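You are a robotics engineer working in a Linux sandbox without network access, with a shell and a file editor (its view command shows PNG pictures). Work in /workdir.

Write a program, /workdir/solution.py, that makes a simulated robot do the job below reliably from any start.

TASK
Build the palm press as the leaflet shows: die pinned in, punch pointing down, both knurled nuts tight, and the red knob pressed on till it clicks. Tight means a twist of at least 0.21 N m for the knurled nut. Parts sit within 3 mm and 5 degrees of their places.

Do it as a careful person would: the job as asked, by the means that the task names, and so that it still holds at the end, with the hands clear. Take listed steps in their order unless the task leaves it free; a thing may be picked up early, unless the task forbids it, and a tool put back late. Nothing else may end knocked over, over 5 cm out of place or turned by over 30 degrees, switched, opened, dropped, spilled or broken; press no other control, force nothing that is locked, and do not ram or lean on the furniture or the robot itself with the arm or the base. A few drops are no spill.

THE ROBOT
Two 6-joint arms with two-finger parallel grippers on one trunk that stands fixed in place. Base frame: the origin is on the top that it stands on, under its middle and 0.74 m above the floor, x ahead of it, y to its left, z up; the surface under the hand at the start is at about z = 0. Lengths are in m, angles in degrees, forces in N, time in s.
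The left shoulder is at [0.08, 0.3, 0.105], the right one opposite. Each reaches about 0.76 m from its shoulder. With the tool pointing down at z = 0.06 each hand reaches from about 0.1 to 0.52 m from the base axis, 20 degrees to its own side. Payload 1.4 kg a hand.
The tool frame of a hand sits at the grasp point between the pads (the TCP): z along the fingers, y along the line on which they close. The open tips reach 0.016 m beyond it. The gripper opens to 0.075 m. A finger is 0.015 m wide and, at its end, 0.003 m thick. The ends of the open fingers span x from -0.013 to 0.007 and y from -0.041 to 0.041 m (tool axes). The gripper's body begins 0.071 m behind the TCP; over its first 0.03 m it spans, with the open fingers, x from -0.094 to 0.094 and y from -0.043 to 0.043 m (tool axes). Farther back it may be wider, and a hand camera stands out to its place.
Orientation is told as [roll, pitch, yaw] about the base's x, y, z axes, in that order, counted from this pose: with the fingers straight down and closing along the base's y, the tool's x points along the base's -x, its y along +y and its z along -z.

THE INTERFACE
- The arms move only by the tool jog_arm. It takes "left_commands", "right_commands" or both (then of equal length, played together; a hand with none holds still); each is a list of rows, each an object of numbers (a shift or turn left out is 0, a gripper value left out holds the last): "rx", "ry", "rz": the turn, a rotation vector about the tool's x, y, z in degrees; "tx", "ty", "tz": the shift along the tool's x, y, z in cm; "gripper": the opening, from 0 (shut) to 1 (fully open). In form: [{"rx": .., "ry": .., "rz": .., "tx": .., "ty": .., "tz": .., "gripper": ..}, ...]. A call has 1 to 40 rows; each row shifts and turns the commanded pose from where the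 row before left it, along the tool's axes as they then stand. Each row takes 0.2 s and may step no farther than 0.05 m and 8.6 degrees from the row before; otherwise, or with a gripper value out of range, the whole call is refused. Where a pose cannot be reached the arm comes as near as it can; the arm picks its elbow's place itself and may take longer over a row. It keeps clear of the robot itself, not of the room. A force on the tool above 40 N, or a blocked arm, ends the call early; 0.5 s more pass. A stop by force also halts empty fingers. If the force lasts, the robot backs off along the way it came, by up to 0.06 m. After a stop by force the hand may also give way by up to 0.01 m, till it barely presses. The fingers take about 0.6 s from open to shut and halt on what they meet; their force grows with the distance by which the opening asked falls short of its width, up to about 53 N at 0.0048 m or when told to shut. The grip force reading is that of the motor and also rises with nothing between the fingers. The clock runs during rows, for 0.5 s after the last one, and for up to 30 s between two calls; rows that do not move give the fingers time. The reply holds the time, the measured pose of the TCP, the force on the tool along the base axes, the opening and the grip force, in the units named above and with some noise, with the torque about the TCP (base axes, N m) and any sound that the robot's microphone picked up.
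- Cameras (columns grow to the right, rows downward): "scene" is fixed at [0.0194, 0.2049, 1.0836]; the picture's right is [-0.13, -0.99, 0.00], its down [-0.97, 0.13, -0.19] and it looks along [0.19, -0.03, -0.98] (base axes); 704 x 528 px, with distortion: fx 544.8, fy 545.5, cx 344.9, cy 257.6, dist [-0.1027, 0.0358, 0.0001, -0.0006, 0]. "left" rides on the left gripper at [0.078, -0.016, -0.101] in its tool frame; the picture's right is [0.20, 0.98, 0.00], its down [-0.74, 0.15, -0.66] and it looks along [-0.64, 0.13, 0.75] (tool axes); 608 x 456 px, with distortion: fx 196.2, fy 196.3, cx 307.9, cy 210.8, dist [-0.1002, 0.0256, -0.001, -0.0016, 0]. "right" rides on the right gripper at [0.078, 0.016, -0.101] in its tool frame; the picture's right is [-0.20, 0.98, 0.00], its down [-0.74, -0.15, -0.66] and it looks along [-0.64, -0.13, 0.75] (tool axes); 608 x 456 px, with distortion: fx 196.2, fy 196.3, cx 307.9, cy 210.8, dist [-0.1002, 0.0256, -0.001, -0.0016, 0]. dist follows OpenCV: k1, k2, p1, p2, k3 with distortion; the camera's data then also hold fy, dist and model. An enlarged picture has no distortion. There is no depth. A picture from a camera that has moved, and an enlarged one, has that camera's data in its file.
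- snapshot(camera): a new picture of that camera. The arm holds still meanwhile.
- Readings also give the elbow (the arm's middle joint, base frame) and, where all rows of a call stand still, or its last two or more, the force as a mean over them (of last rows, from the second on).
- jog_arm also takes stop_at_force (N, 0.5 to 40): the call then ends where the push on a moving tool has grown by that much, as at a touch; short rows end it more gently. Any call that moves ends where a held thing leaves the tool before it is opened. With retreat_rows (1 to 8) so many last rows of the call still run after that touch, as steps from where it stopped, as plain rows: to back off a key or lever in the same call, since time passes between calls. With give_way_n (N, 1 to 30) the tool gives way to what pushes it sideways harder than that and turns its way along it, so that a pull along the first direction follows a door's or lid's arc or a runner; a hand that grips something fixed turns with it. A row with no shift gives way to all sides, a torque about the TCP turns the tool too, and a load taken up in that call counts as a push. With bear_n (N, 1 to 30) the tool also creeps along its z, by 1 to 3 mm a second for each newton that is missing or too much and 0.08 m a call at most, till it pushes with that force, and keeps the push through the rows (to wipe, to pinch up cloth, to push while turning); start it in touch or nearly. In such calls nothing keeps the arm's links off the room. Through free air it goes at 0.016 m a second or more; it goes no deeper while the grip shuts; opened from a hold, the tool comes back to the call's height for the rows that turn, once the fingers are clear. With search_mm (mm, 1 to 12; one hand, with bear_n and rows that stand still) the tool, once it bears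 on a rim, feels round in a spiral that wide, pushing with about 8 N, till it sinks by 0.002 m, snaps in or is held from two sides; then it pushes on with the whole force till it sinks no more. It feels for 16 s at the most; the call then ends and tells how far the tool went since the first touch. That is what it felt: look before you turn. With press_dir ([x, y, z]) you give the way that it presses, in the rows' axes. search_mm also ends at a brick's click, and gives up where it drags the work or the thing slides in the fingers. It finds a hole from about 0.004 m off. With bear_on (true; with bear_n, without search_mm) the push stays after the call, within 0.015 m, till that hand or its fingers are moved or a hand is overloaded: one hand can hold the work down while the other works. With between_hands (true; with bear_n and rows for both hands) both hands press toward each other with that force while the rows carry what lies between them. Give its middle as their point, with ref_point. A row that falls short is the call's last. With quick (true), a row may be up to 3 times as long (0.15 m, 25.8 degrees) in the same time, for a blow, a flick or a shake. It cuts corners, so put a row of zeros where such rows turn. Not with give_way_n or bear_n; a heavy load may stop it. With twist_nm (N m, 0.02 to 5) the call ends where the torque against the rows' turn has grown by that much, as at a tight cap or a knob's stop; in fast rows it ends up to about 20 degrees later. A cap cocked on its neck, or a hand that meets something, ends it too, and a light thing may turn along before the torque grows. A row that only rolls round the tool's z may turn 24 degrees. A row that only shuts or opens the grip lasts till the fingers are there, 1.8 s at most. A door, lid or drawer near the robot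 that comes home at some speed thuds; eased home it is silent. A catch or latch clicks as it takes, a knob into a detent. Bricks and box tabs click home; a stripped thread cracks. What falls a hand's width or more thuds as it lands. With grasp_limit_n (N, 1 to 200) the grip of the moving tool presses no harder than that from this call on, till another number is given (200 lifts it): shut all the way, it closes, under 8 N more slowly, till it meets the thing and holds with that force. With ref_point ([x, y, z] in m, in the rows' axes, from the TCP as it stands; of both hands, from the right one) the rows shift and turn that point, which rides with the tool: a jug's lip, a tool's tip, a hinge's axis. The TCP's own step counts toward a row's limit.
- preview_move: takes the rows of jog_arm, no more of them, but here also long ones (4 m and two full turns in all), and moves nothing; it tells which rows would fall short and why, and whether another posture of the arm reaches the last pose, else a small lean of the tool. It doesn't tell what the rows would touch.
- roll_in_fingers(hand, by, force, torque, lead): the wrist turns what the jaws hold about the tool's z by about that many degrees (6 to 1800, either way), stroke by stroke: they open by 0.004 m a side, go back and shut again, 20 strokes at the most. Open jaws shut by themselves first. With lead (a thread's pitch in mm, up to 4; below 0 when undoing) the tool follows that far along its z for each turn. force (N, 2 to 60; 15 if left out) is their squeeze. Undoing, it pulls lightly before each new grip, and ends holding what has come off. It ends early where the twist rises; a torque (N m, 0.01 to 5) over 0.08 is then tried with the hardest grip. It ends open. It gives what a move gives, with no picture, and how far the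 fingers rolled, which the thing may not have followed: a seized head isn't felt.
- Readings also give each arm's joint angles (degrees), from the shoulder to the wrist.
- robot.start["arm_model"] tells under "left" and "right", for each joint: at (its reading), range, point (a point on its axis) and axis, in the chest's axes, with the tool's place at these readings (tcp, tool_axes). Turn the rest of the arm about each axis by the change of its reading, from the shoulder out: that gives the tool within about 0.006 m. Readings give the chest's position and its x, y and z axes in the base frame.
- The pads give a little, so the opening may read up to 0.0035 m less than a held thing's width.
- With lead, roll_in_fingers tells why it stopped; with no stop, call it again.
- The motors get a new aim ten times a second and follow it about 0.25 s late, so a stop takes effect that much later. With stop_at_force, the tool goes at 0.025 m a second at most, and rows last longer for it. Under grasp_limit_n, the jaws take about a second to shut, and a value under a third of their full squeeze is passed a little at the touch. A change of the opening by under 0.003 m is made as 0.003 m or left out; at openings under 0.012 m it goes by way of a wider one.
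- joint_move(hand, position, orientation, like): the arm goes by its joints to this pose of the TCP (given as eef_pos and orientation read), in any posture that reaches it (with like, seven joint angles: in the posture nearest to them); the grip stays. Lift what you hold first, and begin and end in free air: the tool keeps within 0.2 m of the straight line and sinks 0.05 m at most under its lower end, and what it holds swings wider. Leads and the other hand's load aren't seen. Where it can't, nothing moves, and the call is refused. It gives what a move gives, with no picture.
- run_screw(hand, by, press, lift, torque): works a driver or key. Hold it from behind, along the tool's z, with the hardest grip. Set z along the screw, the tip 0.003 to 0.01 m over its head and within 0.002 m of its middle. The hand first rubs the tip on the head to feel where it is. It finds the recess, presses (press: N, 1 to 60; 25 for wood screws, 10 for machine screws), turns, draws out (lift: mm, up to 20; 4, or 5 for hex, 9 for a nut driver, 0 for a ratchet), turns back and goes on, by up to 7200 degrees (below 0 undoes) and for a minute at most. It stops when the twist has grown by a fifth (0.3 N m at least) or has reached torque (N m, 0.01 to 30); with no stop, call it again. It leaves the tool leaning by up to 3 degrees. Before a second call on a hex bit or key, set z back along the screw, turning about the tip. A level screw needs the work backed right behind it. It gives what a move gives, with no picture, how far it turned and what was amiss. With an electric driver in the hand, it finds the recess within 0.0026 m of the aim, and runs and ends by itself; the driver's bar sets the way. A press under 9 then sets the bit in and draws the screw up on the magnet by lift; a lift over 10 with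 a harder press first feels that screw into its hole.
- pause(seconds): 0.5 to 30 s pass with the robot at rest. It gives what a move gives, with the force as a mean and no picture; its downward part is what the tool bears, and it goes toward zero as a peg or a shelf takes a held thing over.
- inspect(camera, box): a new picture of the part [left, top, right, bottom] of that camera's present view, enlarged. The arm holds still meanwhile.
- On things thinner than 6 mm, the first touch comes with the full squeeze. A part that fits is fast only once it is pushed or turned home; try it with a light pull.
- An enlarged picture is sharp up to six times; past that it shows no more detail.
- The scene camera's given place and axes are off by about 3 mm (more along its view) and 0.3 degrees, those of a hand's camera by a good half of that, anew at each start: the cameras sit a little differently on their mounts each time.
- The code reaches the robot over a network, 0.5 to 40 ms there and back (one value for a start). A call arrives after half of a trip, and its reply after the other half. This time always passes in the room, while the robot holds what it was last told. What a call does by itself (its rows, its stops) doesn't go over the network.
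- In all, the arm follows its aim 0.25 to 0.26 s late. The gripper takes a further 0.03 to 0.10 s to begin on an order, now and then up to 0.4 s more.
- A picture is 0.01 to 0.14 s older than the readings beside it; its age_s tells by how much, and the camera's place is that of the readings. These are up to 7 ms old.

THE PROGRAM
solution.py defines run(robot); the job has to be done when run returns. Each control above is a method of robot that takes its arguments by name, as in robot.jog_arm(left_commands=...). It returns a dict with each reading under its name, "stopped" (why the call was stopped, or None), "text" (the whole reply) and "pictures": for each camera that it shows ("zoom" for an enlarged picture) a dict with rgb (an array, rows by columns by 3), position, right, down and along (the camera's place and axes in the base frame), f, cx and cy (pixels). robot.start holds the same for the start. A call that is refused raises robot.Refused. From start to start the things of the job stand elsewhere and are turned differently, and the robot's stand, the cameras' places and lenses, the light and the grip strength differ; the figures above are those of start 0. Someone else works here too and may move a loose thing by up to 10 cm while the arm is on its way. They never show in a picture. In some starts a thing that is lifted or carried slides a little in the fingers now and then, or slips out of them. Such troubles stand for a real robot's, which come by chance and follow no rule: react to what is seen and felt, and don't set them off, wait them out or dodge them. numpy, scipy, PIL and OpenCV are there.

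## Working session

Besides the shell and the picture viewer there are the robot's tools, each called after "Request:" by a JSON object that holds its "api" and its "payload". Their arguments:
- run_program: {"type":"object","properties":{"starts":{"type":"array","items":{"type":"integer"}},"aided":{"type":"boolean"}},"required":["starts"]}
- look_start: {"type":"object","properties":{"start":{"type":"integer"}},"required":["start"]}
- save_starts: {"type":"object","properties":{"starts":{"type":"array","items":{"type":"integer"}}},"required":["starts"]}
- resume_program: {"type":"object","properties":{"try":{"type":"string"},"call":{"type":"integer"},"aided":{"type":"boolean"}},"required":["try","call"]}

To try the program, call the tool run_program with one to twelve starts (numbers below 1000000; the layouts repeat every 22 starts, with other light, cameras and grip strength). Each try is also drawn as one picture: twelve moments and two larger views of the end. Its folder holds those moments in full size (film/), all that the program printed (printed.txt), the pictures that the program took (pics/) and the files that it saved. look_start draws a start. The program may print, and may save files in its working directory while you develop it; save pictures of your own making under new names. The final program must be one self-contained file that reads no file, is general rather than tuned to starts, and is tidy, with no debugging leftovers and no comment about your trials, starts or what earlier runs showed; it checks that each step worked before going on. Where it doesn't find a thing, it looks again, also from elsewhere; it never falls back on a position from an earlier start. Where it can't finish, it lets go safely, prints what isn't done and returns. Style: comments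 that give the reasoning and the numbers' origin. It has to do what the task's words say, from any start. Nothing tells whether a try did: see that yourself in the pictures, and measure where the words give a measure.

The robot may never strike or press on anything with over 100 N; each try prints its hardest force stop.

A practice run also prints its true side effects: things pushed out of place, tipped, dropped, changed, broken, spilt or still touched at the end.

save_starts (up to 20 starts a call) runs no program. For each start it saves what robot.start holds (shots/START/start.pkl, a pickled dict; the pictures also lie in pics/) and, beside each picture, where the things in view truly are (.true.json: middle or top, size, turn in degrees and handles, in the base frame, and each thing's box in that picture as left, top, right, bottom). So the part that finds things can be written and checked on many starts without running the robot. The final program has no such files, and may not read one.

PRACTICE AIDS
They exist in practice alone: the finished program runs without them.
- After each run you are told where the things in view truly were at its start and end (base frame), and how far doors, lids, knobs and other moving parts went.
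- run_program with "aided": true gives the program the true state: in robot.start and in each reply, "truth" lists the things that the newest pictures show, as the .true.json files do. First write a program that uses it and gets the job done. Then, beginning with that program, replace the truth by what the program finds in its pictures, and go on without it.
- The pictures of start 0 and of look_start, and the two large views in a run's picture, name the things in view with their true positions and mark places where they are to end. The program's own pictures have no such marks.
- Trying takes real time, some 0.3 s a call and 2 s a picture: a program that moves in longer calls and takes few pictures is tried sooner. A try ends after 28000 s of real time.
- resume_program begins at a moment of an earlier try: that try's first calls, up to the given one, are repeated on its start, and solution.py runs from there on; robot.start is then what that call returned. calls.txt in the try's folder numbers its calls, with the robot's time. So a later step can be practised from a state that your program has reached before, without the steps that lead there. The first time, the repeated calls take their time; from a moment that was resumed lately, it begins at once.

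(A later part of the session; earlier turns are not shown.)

```bash
cd /workdir/dev; cat src/55_finding.py src/25_things.py
```

```text
# ---------------------------------------------------------------- finding things on the table

CELL = 2 * MM
TABLE_TOP = np.moveaxis(np.mgrid[-0.06:0.68:CELL, -0.68:0.62:CELL, 0.01:0.011], 0, -1)[:, :, 0]
# A thing's score is the sum of two shares: of its paint and edges, and of the edges that fit within
# a pixel. From LIKELY on it is kept, and from SURE on it needs no second look.
LIKELY, SURE = 1.0, 1.27


def among_things(table, camera, picture, *but):
    """Tell the picture what stands in its view: the things known for sure and the robot itself."""
    things = [thing for thing in table.standing(*but) if thing.score > SURE] + MAST
    for arm in table.arms:
        things += table.bodies(arm)[:1] if arm is camera else table.bodies(arm, PARKED)
        if arm.held and arm.held not in but:
            things.append(Thing(arm.held.kind, arm.pose @ arm.grip))
    picture.hiders = picture.hiders + [(thing.kind.solids, thing.T) for thing in things]
    return picture


def from_arms(points):
    """How far points of the table lie from the nearer arm's foot."""
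    return np.min([np.linalg.norm(points[..., :2] - foot[:2], axis=-1) for foot in ARM_BASE.values()], axis=0)


def guesses(table, view, patch, kinds, whole):
    """Each way in which one of the kinds could lie so that its paint, or the `whole`, makes this patch."""
    pixel, area = view.project(patch.mean(0)), len(patch) * CELL ** 2
    for kind in kinds:
        # Parts are laid out upright, but for the ram plate, which tips off its narrow punch.
        rests = kind.rests if kind in table.astray or kind is RAM else kind.rests[:1]
        floors = (0, PLATE_TOP * MM) if kind in table.astray else (0,)
        for (number, rest), floor in itertools.product(enumerate(rests), floors):
            still = kind.round and abs(rest[2, 2]) > 0.99
            half = any(abs((rest @ alike @ inv(rest))[2, 2] - 1) < 0.01 for alike in kind.alike[1:])
            for yaw in (0,) if still else range(0, 180 if half else 360, 12):
                T = raised(spin(yaw * DEG) @ rest, floor)
                shape = apply(T, kind.corners if whole else kind.painted)
                middle = (shape.min(0) + shape.max(0)) / 2
                move = view.on_level(pixel, middle[2])[0] - middle
                shadow = view.on_level(view.project(shape + move), patch[:, 2].mean())[:, :2]
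                # Part of it may be hidden, or it may run together with a neighbour.
                if (0.3 < area / cv2.contourArea(cv2.convexHull(np.float32(shadow))) < 3
                        and (kind not in PARTS or from_arms(move) < 0.6 and abs(table.floor(move) - floor) < MM)):
                    yield number > 0, Thing(kind, pose(at=move) @ T)


def doubt_of(T, across, yaw):
    """The covariance of a lying thing's pose; height and lean are open where it is propped up."""
    propped = np.abs(T[2, :3]).max() < np.cos(3 * DEG)
    return spread(across, 4, 5, yaw) if propped else spread(across, 1, 0.5, yaw)


def in_view(picture, kind, T):
    """1 if three quarters of the thing show. A few edges of a hidden thing may fit by chance."""
    return min(picture.shows(apply(T, kind.skin)).mean() / 0.75, 1)


def best_guess(picture, options, slide, tries=2):
    """The option that the picture bears out best, after each has been slid and fitted; or None."""
    clues, slid, fitted = {}, [], []
    for thing in options:
        kind = thing.kind
        if kind not in clues:
            clues[kind] = Clues(picture, thing.middle, kind.radius / 25)
        slid.append((*clues[kind].slide(kind, thing.T, slide), kind))
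    slid.sort(key=lambda result: -result[0])
    slid = sorted(((merit * in_view(picture, kind, T), T, kind) for merit, T, kind in slid[:20]),
                  key=lambda result: -result[0])
    for kind in clues:
        for merit, T, _ in [result for result in slid if result[2] is kind][:tries]:
            if merit > max(0.25, 0.7 * slid[0][0]):
                T = clues[kind].slide(kind, T, 4 * MM)[1]
                reaches = np.array([4, 3, 2, 1.2]) / clues[kind].scale
                T, agreement, _ = fit(kind.solids, T, [picture], doubt_of(T, 6, 6),
                                      [*np.maximum(reaches, 3), 3, 2], kind.middle)
                score = (clues[kind].match(kind, T, 1)[0] + agreement) * in_view(picture, kind, T)
                fitted.append(Thing(kind, T, float(score)))
    if options: note("guess", picture, *((lambda t: (t.kind, t.T))(max(fitted, key=lambda t: t.score)) if fitted else ()), n=len(options), best=sorted([(round(t.score, 2), t.kind.name) for t in fitted])[::-1][:3], at=options[0].middle)
    return max(fitted, key=lambda thing: thing.score, default=None)


def suspicion(table, thing):
    """What to take off a find's score where chance fits are common."""
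    # The white margin of the leaflet, with its printed lines, looks like a pale part on its side.
    at_leaflet = thing.kind.paint == "pale" and lean_of(thing.T) > 20 * DEG and any(
        leaflet.distance(thing.skin).min() < 8 * MM for leaflet in table.best(LEAFLET))
    again = any(other.kind is thing.kind and norm(other.middle - thing.middle) < 20 * MM for other in table.disproved)
    return 0.4 * at_leaflet + 0.25 * again


def admit(table, thing):
    """Take a find into the list of things, unless a better one takes the same room."""
    if thing is None or thing.score < LIKELY:
        return False
    rivals = [other for other in table.standing() if other.overlaps(thing)]
    if any(rival.score >= thing.score or rival.built or rival is table.base for rival in rivals):
        return False
    table.things = [other for other in table.things if other not in rivals] + [thing]
    return True


def find_leaflet(table, picture):
    """Try the leaflet all over the far table: bright paper, a green panel, darker table round it."""
    bright = ramp(picture.smooth.sum(2) / picture.grey.sum(), 1.2, 1.6)
    green = paints(picture.smooth, picture.grey, 40)["green"]
    rest = LEAFLET.rests[0]
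    paper = np.array([(0, y, z) for y in range(-200, 201, 50) for z in (6, 95, 140, 230, 285)])
    panel = np.array([(0, y, z) for y in (-168, -140, -100, -73) for z in (19, 48, 76)])
    around = np.array([(0, y, -14) for y in range(-200, 201, 50)] + [(0, y, z) for y in (222, -222) for z in (10, 30)])
    places = np.mgrid[0.4:0.66:0.008, -0.4:0.4:0.01, 0:1].reshape(3, -1).T
    best = 0, None
    for yaw in np.arange(-30, 31, 3) * DEG:
        merit = 0
        for points, image in ((paper, bright), (panel, green), (around, 1 - bright)):
            pixels = picture.project(apply(spin(yaw) @ rest, points * MM) + places[:, None])
            merit += cv2.remap(image, np.float32(pixels), None, cv2.INTER_LINEAR, borderValue=0.3).mean(1) / 3
        best = max(best, (merit.max(), pose(rz(yaw), places[merit.argmax()]) @ rest), key=lambda pair: pair[0])
    known = table.best(LEAFLET)
    note("leaflet", merit=best[0], at=apply(best[1], LEAFLET.middle), yaw=yaw_of(best[1]) / DEG)
    if 2 * best[0] > (known[0].score if known else 1.44):
        T = fit(LEAFLET.solids, best[1], [picture], spread(6, 0.5, 0.5, 2), (6, 4, 3, 2), LEAFLET.middle)[0]
        note("leaflet", picture, LEAFLET, T, at=apply(T, LEAFLET.middle))
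        table.things = [thing for thing in table.things if thing not in known] + [Thing(LEAFLET, T, 2 * best[0])]


def identify(table, camera, wide, paint, patch, kinds):
    """What makes this patch of paint, if anything known does. Upright things are tried first."""
    if paint is None:
        kinds = [kind for kind in lacking(table, kinds) if kind in table.astray]
    options = list(guesses(table, wide, patch, [kind for kind in kinds if paint in (kind.paint, None)], paint is None))
    if not options:
        return None
    points = np.vstack([patch[::5], *(thing.corners for _, thing in options)])
    picture = among_things(table, camera, camera.look(points))
    keep_patch(picture, paint or "blot", patch)
    slide, best = 0.8 * np.linalg.norm(patch - patch.mean(0), axis=1).max() + 4 * MM, None
    for tipped in (False, True):
        found = best_guess(picture, [thing for other, thing in options if other == tipped], slide, 2 + 2 * tipped)
        if found:
            found.score -= suspicion(table, found)
        if found and (best is None or found.score > best.score + 0.1):
            best = found
        if best and best.score > SURE + 0.15 and best.kind not in table.astray:
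            break
    return best


def find_rod(table, camera, block):
    """The rod is hard to see by its paint, so try it in each of the block's two holes."""
    options = [Thing(ROD, block.T @ shift(x * MM, 0, 6 * MM)) for x in (26.5, -26.5)]
    if all(in_view(camera.view(), ROD, rod.T) == 1 for rod in options):
        picture = among_things(table, camera, camera.look(np.vstack([rod.corners for rod in options])), block)
        picture.hiders.append(([Box((-50, 50), (-25, 25), (0, 21))], block.T))
        admit(table, best_guess(picture, options, 3 * MM))


def survey(table, camera, kinds=LOOSE):
    """Add the things that show in this camera's view. Returns the places that were not made out."""
    wide = among_things(table, camera, camera.snapshot())
    keep_patch(wide, None, None)
    # What has fallen may lie on the plate of the press as well, so that is searched just over its top.
    ground = TABLE_TOP.copy()
    thorough = table.astray & set(lacking(table, kinds))
    if thorough:
        ground[table.floor(ground) > 0, 2] = (PLATE_TOP + 1) * MM
    pixels = wide.project(ground).astype(np.float32)
    # A hand's camera judges nothing from a view that is flatter than 30 degrees.
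    rays = ground - wide.eye
    framed = (((pixels > 2) & (pixels < wide.size - 3)).all(2) & (rays @ wide.T[:3, 2] > 0)
              & (np.linalg.norm(rays[..., :2], axis=2) < (2.5 if camera is table.scene else 1.75) * wide.eye[2]))
    if table.base:
        framed &= ground[..., 1] < table.base.T[1, 3] + LEFT_EDGE
    image = cv2.remap(wide.rgb, pixels, None, cv2.INTER_LINEAR, borderMode=cv2.BORDER_REPLICATE)
    image, unsure = cv2.blur(np.float32(image), (2, 2)), []
    masks = paints(image, wide.grey, 70 * MM / CELL)
    if thorough:
        # Paint does not show a white part in sunlight, or the dark rod.
        masks[None] = blots(image, 50 * MM / CELL)
    for paint, sure in masks.items():
        left, changed = (sure > 0.5) & framed & ((paint != "green") | (table.floor(ground) == 0)), True
        for _ in range(12):
            if changed:
                covered = left.copy()
                covered[left] = ~wide.shows(ground[left])
                left &= cv2.dilate(np.uint8(covered), np.ones((5, 5), np.uint8)) == 0
                # Slivers along known things go; holes and shadows within one thing are bridged.
                left = cv2.morphologyEx(np.uint8(left), cv2.MORPH_OPEN, np.ones((3, 3), np.uint8)) > 0
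                labels = cv2.connectedComponents(cv2.dilate(np.uint8(left), np.ones((3, 3), np.uint8)))[1]
            patch = left & (labels == np.bincount(labels[left], minlength=1).argmax())
            if patch.sum() < 15:
                break
            found = identify(table, camera, wide, paint, ground[patch], kinds)
            changed = admit(table, found)
            if changed:
                wide.hiders.append((found.kind.solids, found.T))
            else:
                left &= ~patch
            if found and 0.6 < found.score < SURE:
                unsure.append(np.r_[found.middle[:2], table.floor(found.middle) + 12 * MM])
    for block in table.best(BLOCK) if ROD in lacking(table, kinds) else ():
        find_rod(table, camera, block)
    return unsure


def lacking(table, kinds):
    """Those of the kinds of which not every one has been seen for sure."""
    return [kind for kind in kinds if sum(thing.score > SURE for thing in table.best(kind)) < kind.count]


def lookouts(table):
    """Postures with the hand about 0.2 m high and bent down as far as it goes."""
    for arm, swing, (shoulder, elbow), roll in itertools.product(
            table.arms, range(-105, 106, 15), ((-25, 106), (10, 70)), (-100, -50, 0, 50, 100)):
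        yield arm, np.array([swing, shoulder, elbow, 84, 90, roll]) * DEG


def well_seen(table, arm, q, spots):
    """Which spots of the table the hand's camera sees steeply and near enough from joint angles q."""
    view = among_things(table, arm, arm.view(arm.error.tool(q)[0]))
    rays = spots - view.eye
    near = np.linalg.norm(rays[:, :2], axis=1) < 1.5 * view.eye[2]
    near[near] = view.shows(spots[near], 25) & view.shows(spots[near] + 30 * MM * UP, 25)
    return near


def look_over(table, kinds, centre=(0.25, 0), radius=1.0):
    """Survey the table round this point, from lookout after lookout, till these kinds are found."""
    spots = TABLE_TOP[5::20, 5::20].reshape(-1, 3)
    spots = spots + np.outer(table.floor(spots) + 2 * MM, UP)
    spots = spots[(np.linalg.norm(spots[:, :2] - centre[:2], axis=1) < radius)
                  & (from_arms(spots) < 0.56) & (from_arms(spots) > 0.06)
                  & (spots[:, 1] < table.base.T[1, 3] + LEFT_EDGE)]
    options = [(arm, q + table.random.normal(0, 1.5 * DEG, 6) * [3, 1, 1, 0, 0, 3])
               for arm, q in lookouts(table) if arm.held is None]
    least, doubted = max(len(spots) // 100, 1), []
    for _ in range(12):
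        sure = [thing for thing in table.standing() if thing.score > SURE]
        spots = spots[nearest(spots[:, None], sure + MAST) > 10 * MM]
        if not lacking(table, kinds) or not len(spots):
            break
        seen = [well_seen(table, arm, q, spots).sum() for arm, q in options]
        for k in np.argsort(seen)[::-1]:
            arm, q = options[k]
            if table.clearance(arm, q, FULL_GAP, table.standing())[0] > 25 * MM:
                break
        if seen[k] < least:
            break
        del options[k]
        table.travel(arm, q, FULL_GAP)
        unsure = survey(table, arm)
        note("lookout", side=arm.side, q=str(np.round(q / DEG)), gain=int(seen[k]), of=len(spots), lack=[k.name for k in lacking(table, kinds)])
        spots = spots[~well_seen(table, arm, q, spots)]
        # What was not made out gets a second look, from elsewhere.
        for place in unsure:
            if sum(norm(place - other) < 30 * MM for other in doubted) < 2:
                doubted.append(place)
                spots = np.vstack([spots, np.tile(place, (8, 1))])
    if not lacking(table, PARTS):
        table.things = [thing for thing in table.things if thing in table.best(thing.kind)]


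# ---------------------------------------------------------------- the things of the job
# Sizes were measured in enlarged pictures. A part's frame lies in the middle of its underside,
# as it sits in the finished press; the press's x points away from the robot.

class Kind:
    """A sort of thing.

    grips: (pinch point, closing axis, width, how far below that point the fingertips may go,
    liking from 0 to 1; the little liked ones are for places that leave the hand no choice);
    rests: the other ways in which it can lie, as turns from upright (the slanted ones follow from
    the two edges that then touch the table); alike: the turns that leave it looking and working
    the same; weight: in N, from its size and metal, where it is enough to bend the arm.
    """

    def __init__(self, name, solids, count=1, grips=(), rests=(), alike=(), round_=False, weight=0.0):
        self.name, self.solids, self.count, self.round, self.weight = name, solids, count, round_, weight
        self.grips = [(np.array(point) * MM, np.eye(3)[axis], width * MM, below * MM, liking)
                      for point, axis, width, below, liking in grips]
        self.paint = next((solid.paint for solid in solids if solid.paint), None)
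        self.corners = np.vstack([solid.corners for solid in solids])
        self.middle = (self.corners.min(0) + self.corners.max(0)) / 2
        self.painted = np.vstack([solid.corners for solid in solids if solid.paint == self.paint])
        self.radius = np.linalg.norm(self.corners - self.middle, axis=1).max()
        self.rests = [self.resting(rot) for rot in (np.eye(3), *rests)]
        self.alike = [pose(rot, self.middle - rot @ self.middle) for rot in (np.eye(3), *alike)]
        self.skin = surface_points(solids, 6 * MM if grips else self.radius / 4)

    def resting(self, rot):
        """The pose on the table with this turn, its middle over the origin."""
        return pose(rot, [*-(rot @ self.middle)[:2], -(self.corners @ rot[2]).min()])


HALF_TURN, OVER, TOPPLED = rz(np.pi), ry(np.pi), ry(np.pi / 2)
POST_X, POST_Y, PIN_X, PLATE_TOP, POST_TOP, STUD_TOP = 12, 58, -26, 24, 127, 148
POSTS = [(POST_X, POST_Y), (POST_X, -POST_Y)]


def ring(name, diameter, height, rounding, paint):
    return Kind(name, [Cylinder(diameter, (rounding, height - rounding), paint), Circle(12.9, height),
                       Circle(12.9, 0, facing=-1)], count=2, round_=True,
                grips=[((0, 0, height / 2 + 1), 1, diameter, min(height / 2 - 2, 14), 1),
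                       ((0, 0, height / 2), 2, height, 9, 1), ((0, 0, height - 3), 1, diameter, 6, 0.1)],
                rests=[TOPPLED], alike=[OVER])


BASE = Kind("press base", [
    Box((-54.9, 54.9), (-84.9, 84.9), (2.6, PLATE_TOP), "green"), Circle(8.6, PLATE_TOP, (PIN_X, 0)),
    Box((30.6, 36.7), (-28.7, 28.7), (PLATE_TOP, 29.3)),
    *(Box((-5.6, 30.6), side, (PLATE_TOP, 29.3)) for side in ((22.8, 28.7), (-28.7, -22.8))),
    *(solid for at in POSTS for solid in (
        Cylinder(11.9, (PLATE_TOP, POST_TOP), at=at), Cylinder(7.85, (POST_TOP, 147.3), at=at),
        Circle(5.9, STUD_TOP, at)))])
BASE.rests = [np.eye(4)]
DIE = Kind("die", [
    Box((-18, 18), (-22, 22), (0, 19.7), "warm"), Box((-50, -18), (-12, 12), (0, 5.6), "warm"),
    Circle(9.2, 5.6, (-38, 0)), Circle(9.2, 0, (-38, 0), -1),
    Box((-4.2, 4.2), (-12.7, 12.7), (19.69, 19.7))],
    grips=[((-2, 0, 14.5), 1, 44, 7, 1), ((-2, 0, 9), 1, 44, 7, 1), ((-2, 0, 9.85), 2, 19.7, 7, 1),
           ((0, 0, 14.5), 0, 36, 7, 0.2)],
    rests=[OVER, TOPPLED, rx(np.pi / 2), rx(-np.pi / 2)], weight=2.5)
PIN = Kind("die pin", [Cylinder(16, (17, 33.75), "red", bevels=(0, 1.25)),
                       Cylinder(8, (1.3, 17), bevels=(1.3, 0))], round_=True,
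           grips=[((0, 0, 27), 1, 16, 7.5, 1)], rests=[OVER, TOPPLED, ry(77 * DEG)])
COLLAR = ring("collar", 21.8, 20, 0.25, "warm")
SPRING = ring("spring", 20.5, 40, 1.1, "warm")
SPACER = ring("spacer", 22, 28, 0.4, "pale")
RAM = Kind("ram plate", [
    Box((-16, 16), (-75, 75), (16, 30), "pale"), Box((-4, 4), (-12.5, 12.5), (0, 16)),
    Cylinder(19, (30, 38), "pale"), Circle(11.8, 38),
    *(Circle(13.2, z, (0, y), facing) for y in (POST_Y, -POST_Y) for z, facing in ((30, 1), (16, -1)))],
    grips=[((0, 0, 23), 0, 32, 10, 1), ((0, 0, 19), 2, 38, 10, 1), ((0, 0, 6), 1, 25, 7, 1),
           ((0, 0, 31.2), 1, 19, 0, 1), *(((0, y, 23), 0, 32, 10, 0.3) for y in (20, -20))],
    alike=[HALF_TURN], rests=[TOPPLED, rx(14.4 * DEG), OVER, ry(53 * DEG), ry(129 * DEG)], weight=1.7)
BY_SOCKET = 3       # the one grip of the ram plate that turns it upright from its side
CROSSHEAD = Kind("crosshead", [
    Box((-14.9, 14.9), (-74.9, 74.9), (0, 12), "green"),
    *(Circle(bore, z, (0, y), facing) for y, bore in ((POST_Y, 9.1), (0, 11), (-POST_Y, 9.1))
      for z, facing in ((12, 1), (0, -1)))],
    grips=[((0, 0, 8), 0, 30, 5.5, 1), *(((0, y, 8), 0, 30, 5.5, 0.2) for y in (20, -20)),
           ((0, 0, 6), 2, 12, 12, 1)],
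    rests=[TOPPLED], alike=[HALF_TURN, OVER, OVER @ HALF_TURN], weight=3.5)
NUT = Kind("knurled nut", [
    Cylinder(29.6, (6.7, 17), "pale", bevels=(0, 1)), Circle(15.7, 18, paint="warm"), Circle(8.6, 17.4),
    Cylinder(15.7, (0, 6.7), "warm"), Circle(8.6, 0.6, facing=-1)], count=2, round_=True,
    grips=[((0, 0, 12), 1, 29, 8.5, 1)], rests=[OVER, TOPPLED, ry(44 * DEG)])
ROD = Kind("push rod", [Cylinder(9.85, (1, 73), bevels=(1, 0)), Cylinder(7.85, (73, 84), "warm", bevels=(0, 1))],
           round_=True, grips=[((0, 0, 60), 1, 10, 12, 1)], rests=[TOPPLED])
KNOB = Kind("knob", [Cylinder(42, (15, 24), "red"), Cylinder(22, (0.2, 15), "red"),
                     Cylinder(30, (24, 27.5), "red", edges=False), Cylinder(14, (24, 30), "red", edges=False)],
            round_=True, grips=[((0, 0, 19.5), 1, 42, 10, 1)], rests=[OVER, TOPPLED, ry(56 * DEG)])
BLOCK = Kind("pin block", [Box((-50, 50), (-25, 25), (0, 22), "warm")], alike=[HALF_TURN])
REST = Kind("wooden rest", [Box((-30, 30), (-24, 24), (0, 6), "warm"),
                            *(Box(x, (-24, 24), (0, 24), "warm") for x in ((-42, -30), (30, 42)))],
            alike=[HALF_TURN])
# The leaflet stands like a desk calendar; it is known by its green "from above" panel.
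LEAFLET = Kind("leaflet", [Box((0, 3), (-210, 210), (0, 297)), Box((-0.5, 0), (-174, -67), (13, 82), "green")])
LEAFLET.rests = [LEAFLET.resting(ry(27 * DEG))]
SPOOL = Kind("spool", [Cylinder(92, (86, 90), "warm"), Cylinder(92, (0, 86), edges=False)], round_=True)
ROLL = Kind("roll", [Cylinder(124, (0, 25), "warm")], round_=True)
PARTS = [DIE, PIN, COLLAR, SPRING, RAM, SPACER, CROSSHEAD, NUT, ROD, KNOB]
LOOSE = [*PARTS, BLOCK, REST, SPOOL, ROLL]


class Thing:
    """One thing and where it is taken to be; `built` once it sits in the press."""

    def __init__(self, kind, T, score=2.0):
        self.kind, self.T, self.score, self.built = kind, T, score, False
        self.agreement = 0.0    # how well its edges fitted when it was last seen in the fingers

    @property
    def middle(self):
        return apply(self.T, self.kind.middle)

    @property
    def corners(self):
        return apply(self.T, self.kind.corners)

    @property
    def skin(self):
        return apply(self.T, self.kind.skin)

    def overlaps(self, other):
        """Whether they take the same room; the rod has a fifth of its length in its block."""
        return (norm(self.middle - other.middle) < self.kind.radius + other.kind.radius
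                and max(np.mean(a.distance(b.skin) < 2 * MM) for a, b in ((self, other), (other, self))) > 0.3)

    def distance(self, points):
        local = apply(inv(self.T), points)
        return np.min([solid.distance(local) for solid in self.kind.solids
                       if not isinstance(solid, Circle)], axis=0)
```

```bash
cd /workdir/dev; sed -n 1,330p src/70_handling.py
```

```text
# ---------------------------------------------------------------- choosing a grip

SPARE_GAP = 14 * MM     # the fingers open this much wider than the part to go round it
SQUEEZE = 8 * MM        # this much narrower to hold it; the full force comes from 4.8 mm on
LET_GO = 5 * MM         # and this much to let go of it in the press
LIFT = 45 * MM          # a part goes straight up so far: over its neighbours, the rod out of its block
# The table lets the hand lean about 40 degrees to its back and 50 to the camera's side.
ANY_TILT = (-44, -37, -30, -20, -10, 0, 10, 20, 30, 40, 47, 54)


class Grip:
    """The tool's pose in a part's frame, and the width that the fingers close on."""

    def __init__(self, T, width, liking=1.0, key=None, slant=(0, 0, 0)):
        self.T, self.width, self.liking, self.key, self.slant = T, width, liking, key, slant

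    def over(self, T, height):
        """The tool's pose on its way down to the part at T; `slant` is that way's in the part's frame."""
        return pose(at=height * (UP + T[:3, :3] @ self.slant)) @ T @ self.T


def closing_axes(kind, T, axis):
    """The directions, level or nearly, in which the fingers can close along this axis of a part at T."""
    if kind.round and not axis[2]:
        if abs(T[2, 2]) > 0.98:
            return [T[:3, :3] @ rz(angle * DEG) @ axis for angle in range(0, 360, 15)]
        across = np.cross(T[:3, 2], UP)
        return [across / norm(across), -across / norm(across)]
    return [T[:3, :3] @ axis * sense for sense in (1, -1) if abs(T[2, :3] @ axis) < 0.35]


def grips_on(kind, T, tilts, floor):
    """Ways to take a part that lies at T: pads level, fingers down or leaning along the pads."""
    floor = max(floor, apply(T, kind.corners)[:, 2].min())
    for number, (point, axis, width, below, liking) in enumerate(kind.grips):
        pinch = apply(T, point)
        for (way, closing), tilt in itertools.product(enumerate(closing_axes(kind, T, axis)), np.array(tilts) * DEG):
            rot = hand(pinch, np.arctan2(-closing[0], closing[1]), tilt)[:3, :3]
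            rot = turn(np.cross(rot[:, 1], closing)) @ rot
            by_socket = kind is RAM and number == BY_SOCKET
            if by_socket:
                # The socket is only 8 mm long, so the tips' leading corner goes right up to the plate.
                if rot[:, 2] @ T[:3, 2] > -0.6:
                    continue
                pad = np.array([-7 * MM * np.sign(rot[:, 0] @ T[:3, 2]), 0, TIP_DEPTH])
            else:
                # The lowest corner of the 14 mm wide tips stays 2.5 mm over the table. Where that
                # leaves too little of the pads on a low part, the pinch moves toward that corner.
                drop = min(below, pinch[2] - floor - 2.5 * MM) - 7 * MM * abs(np.sin(tilt))
                depth = max(TIP_DEPTH - drop / np.cos(tilt), 0)
                aside = min(max(depth - 14 * MM, 0) / max(np.tan(abs(tilt)), 0.1), 5 * MM) * np.sign(tilt)
                pad = np.array([aside, 0, min(depth, 14 * MM)])
            grip = inv(T) @ pose(rot, pinch - rot @ pad)
            # Grips that differ only by a turn of a round part serve alike at the other end.
            key = (number, *np.round(grip[2] * [20, 20, 20, 500]), round(norm(grip[:2, 3]) * 500),
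                   0 if kind.round else way)
            # Grips near 15 degrees give the camera its best view of the part in the fingers,
            # and a ram plate that stands upright is safer held by its plate.
            liked = liking * (1 - 0.25 * abs(tilt - 15 * DEG)) * (0.1 if by_socket and T[2, 2] > 0.9 else 1)
            yield Grip(grip, width, liked, key, 0.5 * UP * by_socket)


class Seat:
    """A part's place in the press: its pose T there, and how it gets there.

    entries: heights over T at which it meets something that it has to slip over or into, the
    first one first; marks: the points of the part that meet it; slides: it may be let go on the
    way down, once the post comes near the palm; flat: 0 to 1, the merit left to a hand that leans
    over 50 degrees there, which is low for parts that are better stood up on the table first.
    """

    def __init__(self, table, kind, x, y, z, entries, marks=((0, 0, 0),), slides=False, hover=12, flat=0.1):
        self.kind, self.T = kind, table.base.T @ shift(x * MM, y * MM, z * MM)
        self.entries, self.marks, self.slides = np.array(entries) * MM, np.array(marks) * MM, slides
        self.hover, self.flat = self.entries[0] + hover * MM, flat

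    def poses(self):
        turns = [spin(angle * DEG) for angle in range(0, 360, 15)] if self.kind.round else [np.eye(4)]
        return [self.T @ turned @ alike for turned in turns for alike in self.kind.alike]


def comfort(q):
    """0 to 1: room to the joints' ends, and distance from the wrist's singular sideways posture."""
    room = np.minimum(joint_room(q), 75 * DEG - np.abs(np.nan_to_num(q[..., 4]) - np.pi / 2)).min(-1)
    return ramp(room, 1.5 * DEG, 8.5 * DEG)


def joints_above(arm, tools, heights):
    """Joint angles for each tool pose raised by each of the heights."""
    raised_tools = np.repeat(np.array(tools)[:, None], len(heights), axis=1)
    raised_tools[..., 2, 3] += heights
    return arm.error.joints(raised_tools).reshape(len(tools), len(heights), 6)


def pick_merit(table, arm, thing, T, grip, q):
    """0 to 1 for a pick with joint angles q (from the grip up); 0 where the hand has no room."""
    gap = min(grip.width + SPARE_GAP, FULL_GAP)
    room = table.clearance(arm, q, gap, table.standing(thing), floor=False).min()
    skin = apply(grip.T, hand_skin(arm.side, gap))
    itself = Thing(thing.kind, np.eye(4)).distance(skin).min()
    room = min(room, apply(T @ grip.T, BODY_SKIN[arm.side])[:, 2].min())
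    clear = room > 2 * MM and itself > 1 * MM and apply(T, skin)[:, 2].min() > 1.5 * MM
    return min(room / (15 * MM), 1) if clear else 0


def plan_seating(table, arm, seat, grip, thing, planned=()):
    """The best of the seat's equal poses for this grip: (merit, pose, height to let go at)."""
    poses = [T for T in [*planned, *seat.poses()] if (T @ grip.T)[2, 2] < 0.1]
    if not poses:
        return 0, None, None
    heights = np.linspace(0, seat.hover, int(seat.hover / (6 * MM)) + 2)
    q = joints_above(arm, [T @ grip.T for T in poses], heights[[0, -1]])
    if seat.kind is NUT:
        # There has to be room for a quarter turn clockwise.
        q = np.hstack([q, joints_above(arm, [T @ spin(-90 * DEG) @ grip.T for T in poses], [0])])
    # The nearer arm is the stiffer and the more exact one.
    merits = (comfort(q) * (1 - 0.3 * np.abs(np.nan_to_num(q[:, 0, 5])) / np.pi)
              * (1.25 - norm(seat.T[:2, 3] - ARM_BASE[arm.side][:2])))
    merits *= np.interp([np.arccos(-(T @ grip.T)[2, 2] * 0.999) / DEG for T in poses], (42, 50), (1, seat.flat))
    best = 0, None, None
    for k in np.argsort(-merits)[:8]:
        if merits[k] <= best[0]:
            break
        path = joints_above(arm, [poses[k] @ grip.T], heights)[0]
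        room = table.clearance(arm, np.nan_to_num(path), grip.width + LET_GO, table.standing(thing))
        lowest = 0
        if seat.slides:
            lowest = 1 + max(np.flatnonzero(room < 5 * MM), default=-1)
            if lowest >= len(heights) or heights[lowest] > 60 * MM:
                continue
        least = room[lowest:].min()
        merit = merits[k] * np.interp(least, (-1 * MM, 0, 5 * MM), (0, 0.5, 1)) * (1 - 3 * heights[lowest])
        if merit > best[0]:
            best = merit, poses[k], heights[lowest]
    return best


def reachable_grips(table, thing, T, tilts):
    """(merit, arm, grip, joint path) for each grip on the part at T that an arm reaches; best first."""
    options, grips = [], list(grips_on(thing.kind, T, tilts, table.floor(apply(T, thing.kind.middle))))
    for arm in table.arms if grips else ():
        paths = arm.error.joints([grip.over(T, height) for grip in grips
                                  for height in np.linspace(0, LIFT, 4)]).reshape(-1, 4, 6)
        for grip, path, ease in zip(grips, paths, comfort(paths)):
            if ease > 0:
                liking = grip.liking * (1 - 0.1 * abs(path[0, 5]) / np.pi)
                liking *= 0.1 ** sum(np.abs(path[0] - q).max() < 20 * DEG for q in arm.shunned)
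                options.append((ease * liking, arm, grip, path))
    return sorted(options, key=lambda option: -option[0])


class Plan:
    """Which arm takes a part by which grip, the pose it goes to, and how far over it it is let go."""

    def __init__(self, merit=0.0, arm=None, grip=None, goal=None, release=0.0):
        self.merit, self.arm, self.grip, self.goal, self.release = merit, arm, grip, goal, release


def tipped(kind, T):
    """How far a part is from upright; lying on a face that it is gripped by counts as worse."""
    on_grip_face = not kind.round and abs(T[2, :3] @ kind.grips[0][1]) > 0.7
    return min(lean_of(T @ alike) for alike in kind.alike) + 45 * DEG * on_grip_face


def plan_direct(table, thing, T, seat, seatings):
    """The best way from pose T on the table straight to the seat; `seatings` saves work between calls."""
    best = Plan()
    tilts = ANY_TILT if tipped(thing.kind, T) > 30 * DEG else range(-10, 41, 10)
    for merit, arm, grip, path in reachable_grips(table, thing, T, tilts):
        if merit <= best.merit:
            break
        if (arm, grip.key) not in seatings:
            seatings[arm, grip.key] = grip, plan_seating(table, arm, seat, grip, thing)
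        like, (seating, goal, release) = seatings[arm, grip.key]
        if merit * seating > best.merit:
            merit *= seating * pick_merit(table, arm, thing, T, grip, path)
            if merit > best.merit:
                best = Plan(merit, arm, grip, goal @ spin(yaw_of(like.T @ inv(grip.T)) * thing.kind.round), release)
    return best


def free_spots(table, thing):
    """Places on the table with room for the part and a hand, well apart, the roomiest first."""
    spots = np.mgrid[0.14:0.43:0.02, -0.5:0.51:0.02, 0.01:0.02].reshape(3, -1).T
    room = nearest(spots[:, None], table.standing(thing) + MAST + KEPT_OUT, 0.2) - thing.kind.radius
    merit = np.minimum(room, 0.06) - 0.3 * np.abs(from_arms(spots) - 0.28) - 0.03 * np.abs(spots[:, 1])
    chosen = []
    for k in np.argsort(-merit):
        if room[k] > 10 * MM and all(norm(spots[k] - other) > 0.06 for other in chosen):
            chosen.append(spots[k])
    return chosen[:12]


def ways_to_set_down(arm, kind, T, grip):
    """Poses over the origin that a turn about the closing axis brings the part into.

    Yields (merit, the rest, the pose to let go at). Where the hand would meet the table first, the
    part is let go a little short of its rest or a few millimetres over it, and settles by itself.
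    """
    closing, skin = grip.T[:3, 1], apply(grip.T, hand_skin(arm.side, grip.width + LET_GO))
    ups = [(rest @ alike)[2, :3] for rest, alike in itertools.product(kind.rests, kind.alike)]
    if kind.round and abs(closing[2]) < 0.5:
        ups = [np.cross(closing, UP) * side * norm(up[:2]) + up[2] * UP for up in ups for side in (1, -1)]
    elif kind.round:
        ups = [T[2, :3]]
    for k, up in enumerate(ups):
        if abs(up @ closing) > 0.1 or any(up @ earlier > 0.99 for earlier in ups[:k]):
            continue
        rot, options = tipping(T[:3, :3] @ up).T @ T[:3, :3], []
        for short in (0, 8, -8, 16, -16):
            goal = kind.resting(rot @ turn(closing * short * DEG))
            drop = max(3 * MM - apply(goal, skin)[:, 2].min(), 0)
            options.append((1 - abs(short) / 40 - drop / (20 * MM), kind.resting(rot), raised(goal, drop)))
        merit, rest, goal = max(options, key=lambda option: option[0])
        # The pin and the rod stand on a few millimetres, so they are not stood up from lying.
        stood_up = kind in (PIN, ROD) and up[2] > 0.9 and T[2, 2] < 0.9
        if merit > 0.2 and (goal @ grip.T)[2, 2] < -0.5 and not stood_up:
            yield merit, rest, goal


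def placings(spots):
    return [shift(*spot[:2]) @ spin(yaw * DEG) for spot in spots for yaw in range(0, 360, 30)]


def plan_relay(table, thing, seat, seatings):
    """A place and pose on the table from which the part can be seated, or else stands more upright."""
    kind, best, tried = thing.kind, Plan(), {}
    places, now = placings(free_spots(table, thing)), tipped(kind, thing.T)
    options = []
    for merit, arm, grip, path in reachable_grips(table, thing, thing.T, ANY_TILT):
        if len(options) > 150:
            break
        merit *= pick_merit(table, arm, thing, thing.T, grip, path)
        for ease, rest, goal in ways_to_set_down(arm, kind, thing.T, grip) if merit and places else ():
            if tipped(kind, rest) < now + 15 * DEG:
                options.append((merit * ease, arm, grip, rest, goal))
    for merit, arm, grip, rest, goal in sorted(options, key=lambda option: -option[0]):
        # Without a way on to the seat, a move is still worth something if it rights the part,
        # and a little if it only gives the fingers more room.
        anyway = 0.1 if tipped(kind, rest) < now - 35 * DEG else 0.002
        q = joints_above(arm, [place @ goal @ grip.T for place in places], np.linspace(0, LIFT, 4))
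        merits, looked = merit * comfort(q) * np.linspace(1, 0.9, len(q)), 0
        for k in np.argsort(-merits):
            if merits[k] * (1 if len(tried) < 40 else anyway) <= best.merit or looked >= 6:
                break
            value = merits[k] * pick_merit(table, arm, thing, places[k] @ goal, grip, q[k])
            if value > best.merit:
                name, looked = tuple(np.round((places[k] @ rest)[:3].ravel(), 2)), looked + 1
                if name not in tried and len(tried) < 40:
                    tried[name] = plan_direct(table, thing, places[k] @ rest, seat, seatings).merit
                value *= max(min(tried.get(name, 0) / 0.5, 1), anyway)
                if value > best.merit:
                    best = Plan(value, arm, grip, places[k] @ goal)
                if value > 0.7 * merit:
                    return best
    return best


# ---------------------------------------------------------------- picking up

class NotThere(Trouble):
    """A thing is not where it was taken to be."""

    def __init__(self, text, thing):
        super().__init__(text)
        self.thing = thing


def lookalikes(kind, T):
    """What a part seen from afar may turn out to be, itself included."""
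    if kind in (COLLAR, SPRING) and abs(T[2, 2]) > 0.9:
        # From straight above the two look alike; a view from close by shows their heights.
        return [Thing(twin, shift(*T[:2, 3])) for twin in (COLLAR, SPRING)]
    if kind is RAM and lean_of(T) > 5 * DEG:
        # The plate shows from afar, but hardly on which side its dark punch is.
        along = shift(*apply(T, kind.middle)[:2]) @ spin(heading_of(T))
        return [Thing(RAM, T), *(Thing(RAM, along @ spin(yaw) @ rest) for rest in RAM.rests for yaw in (0, np.pi))]
    return []


def measure_lying(table, arm, thing, covariance, slide):
    """Measure a part from the hand that is about to take it; returns the new covariance."""
    kind = thing.kind
    picture = among_things(table, arm, arm.look(thing.corners, 6 + slide / MM), thing)
    merit, T = Clues(picture, thing.middle, kind.radius / 25).slide(kind, thing.T, slide)
    T, agreement, covariance = max(
        (fit(kind.solids, start, [picture], covariance, (10, 7, 5, 3, 3, 2), kind.middle) for start in (T, thing.T)),
        key=lambda result: result[1])
    note("lying", picture, kind, T, merit=merit, ag=agreement, moved=between(thing.T, T), at=apply(T, kind.middle))
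    best = best_guess(picture, lookalikes(kind, T), 10 * MM, 13) if slide > 10 * MM else None
    if best and best.score > LIKELY and (best.kind is not kind or kind is RAM and best.T[:3, 2] @ T[:3, 2] < 0.98):
        thing.kind, thing.T, thing.score = best.kind, best.T, best.score
        raise Trouble(f"from close by it is a {best.kind.name} that leans {lean_of(best.T) / DEG:.0f} degrees")
    if merit + agreement < 0.85:
        raise NotThere(f"the {kind.name} is not where it was seen", thing)
    thing.T = T
    return covariance


def fit_held(picture, kind, T, tool):
    """The pose and agreement of a part last known at T, which may have slid or turned along the pads."""
    reaches = (14, 10, 7, 5, 3, 3, 2)
    best = fit(kind.solids, T, [picture], spread(1.5, 1.0, 1.5, 1.5), reaches, kind.middle)[:2]
    pinch, axes = apply(tool, (0, 0, 9 * MM)), np.kron(np.eye(2), tool[:3, :3])
    along_pads = axes @ np.diag(np.r_[np.array([2, 0.7, 2]) * MM, np.array([1, 3, 1]) * DEG] ** 2) @ axes.T
    slides = np.mgrid[-7:8, -0.6:0.7:0.6, -4:13].reshape(3, -1).T * MM @ tool[:3, :3].T
    tips = [pose(at=pinch) @ pose(turn(tool[:3, 1] * tip * DEG)) @ pose(at=-pinch) for tip in range(-24, 25, 3)]
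    clues, to_beat = Clues(picture, pinch, 0.6 * MM), best[1] + 0.06
    for _, start in sorted((clues.shifted(kind, tip @ T, slides) for tip in tips), key=lambda pair: -pair[0])[:3]:
        slid = fit(kind.solids, start, [picture], along_pads, reaches[1:], apply(inv(start), pinch))[:2]
        # A shift along the view only changes the size a little, so it takes more to be believed.
        ray = (pinch - picture.eye) / norm(pinch - picture.eye)
        merit = slid[1] - 0.02 * abs((apply(slid[0] @ inv(T), pinch) - pinch) @ ray) / MM
        if merit > to_beat:
            best, to_beat = slid, merit
    return best


def measure_held(table, arm):
    """Measure how the part sits in the fingers."""
    thing, tool = arm.held, arm.pose
    kind, thing.T = thing.kind, tool @ arm.grip
    if kind is SPRING:
        # Its coils give no clear edges; its bore leaves 2.5 mm of play on the stud for what it may slide.
        return
    picture = arm.look(thing.corners, 12)
    picture.hiders += [(other.kind.solids, other.T) for other in table.things if other.built or other is table.base]
    T, agreement = fit_held(picture, kind, thing.T, tool)
```

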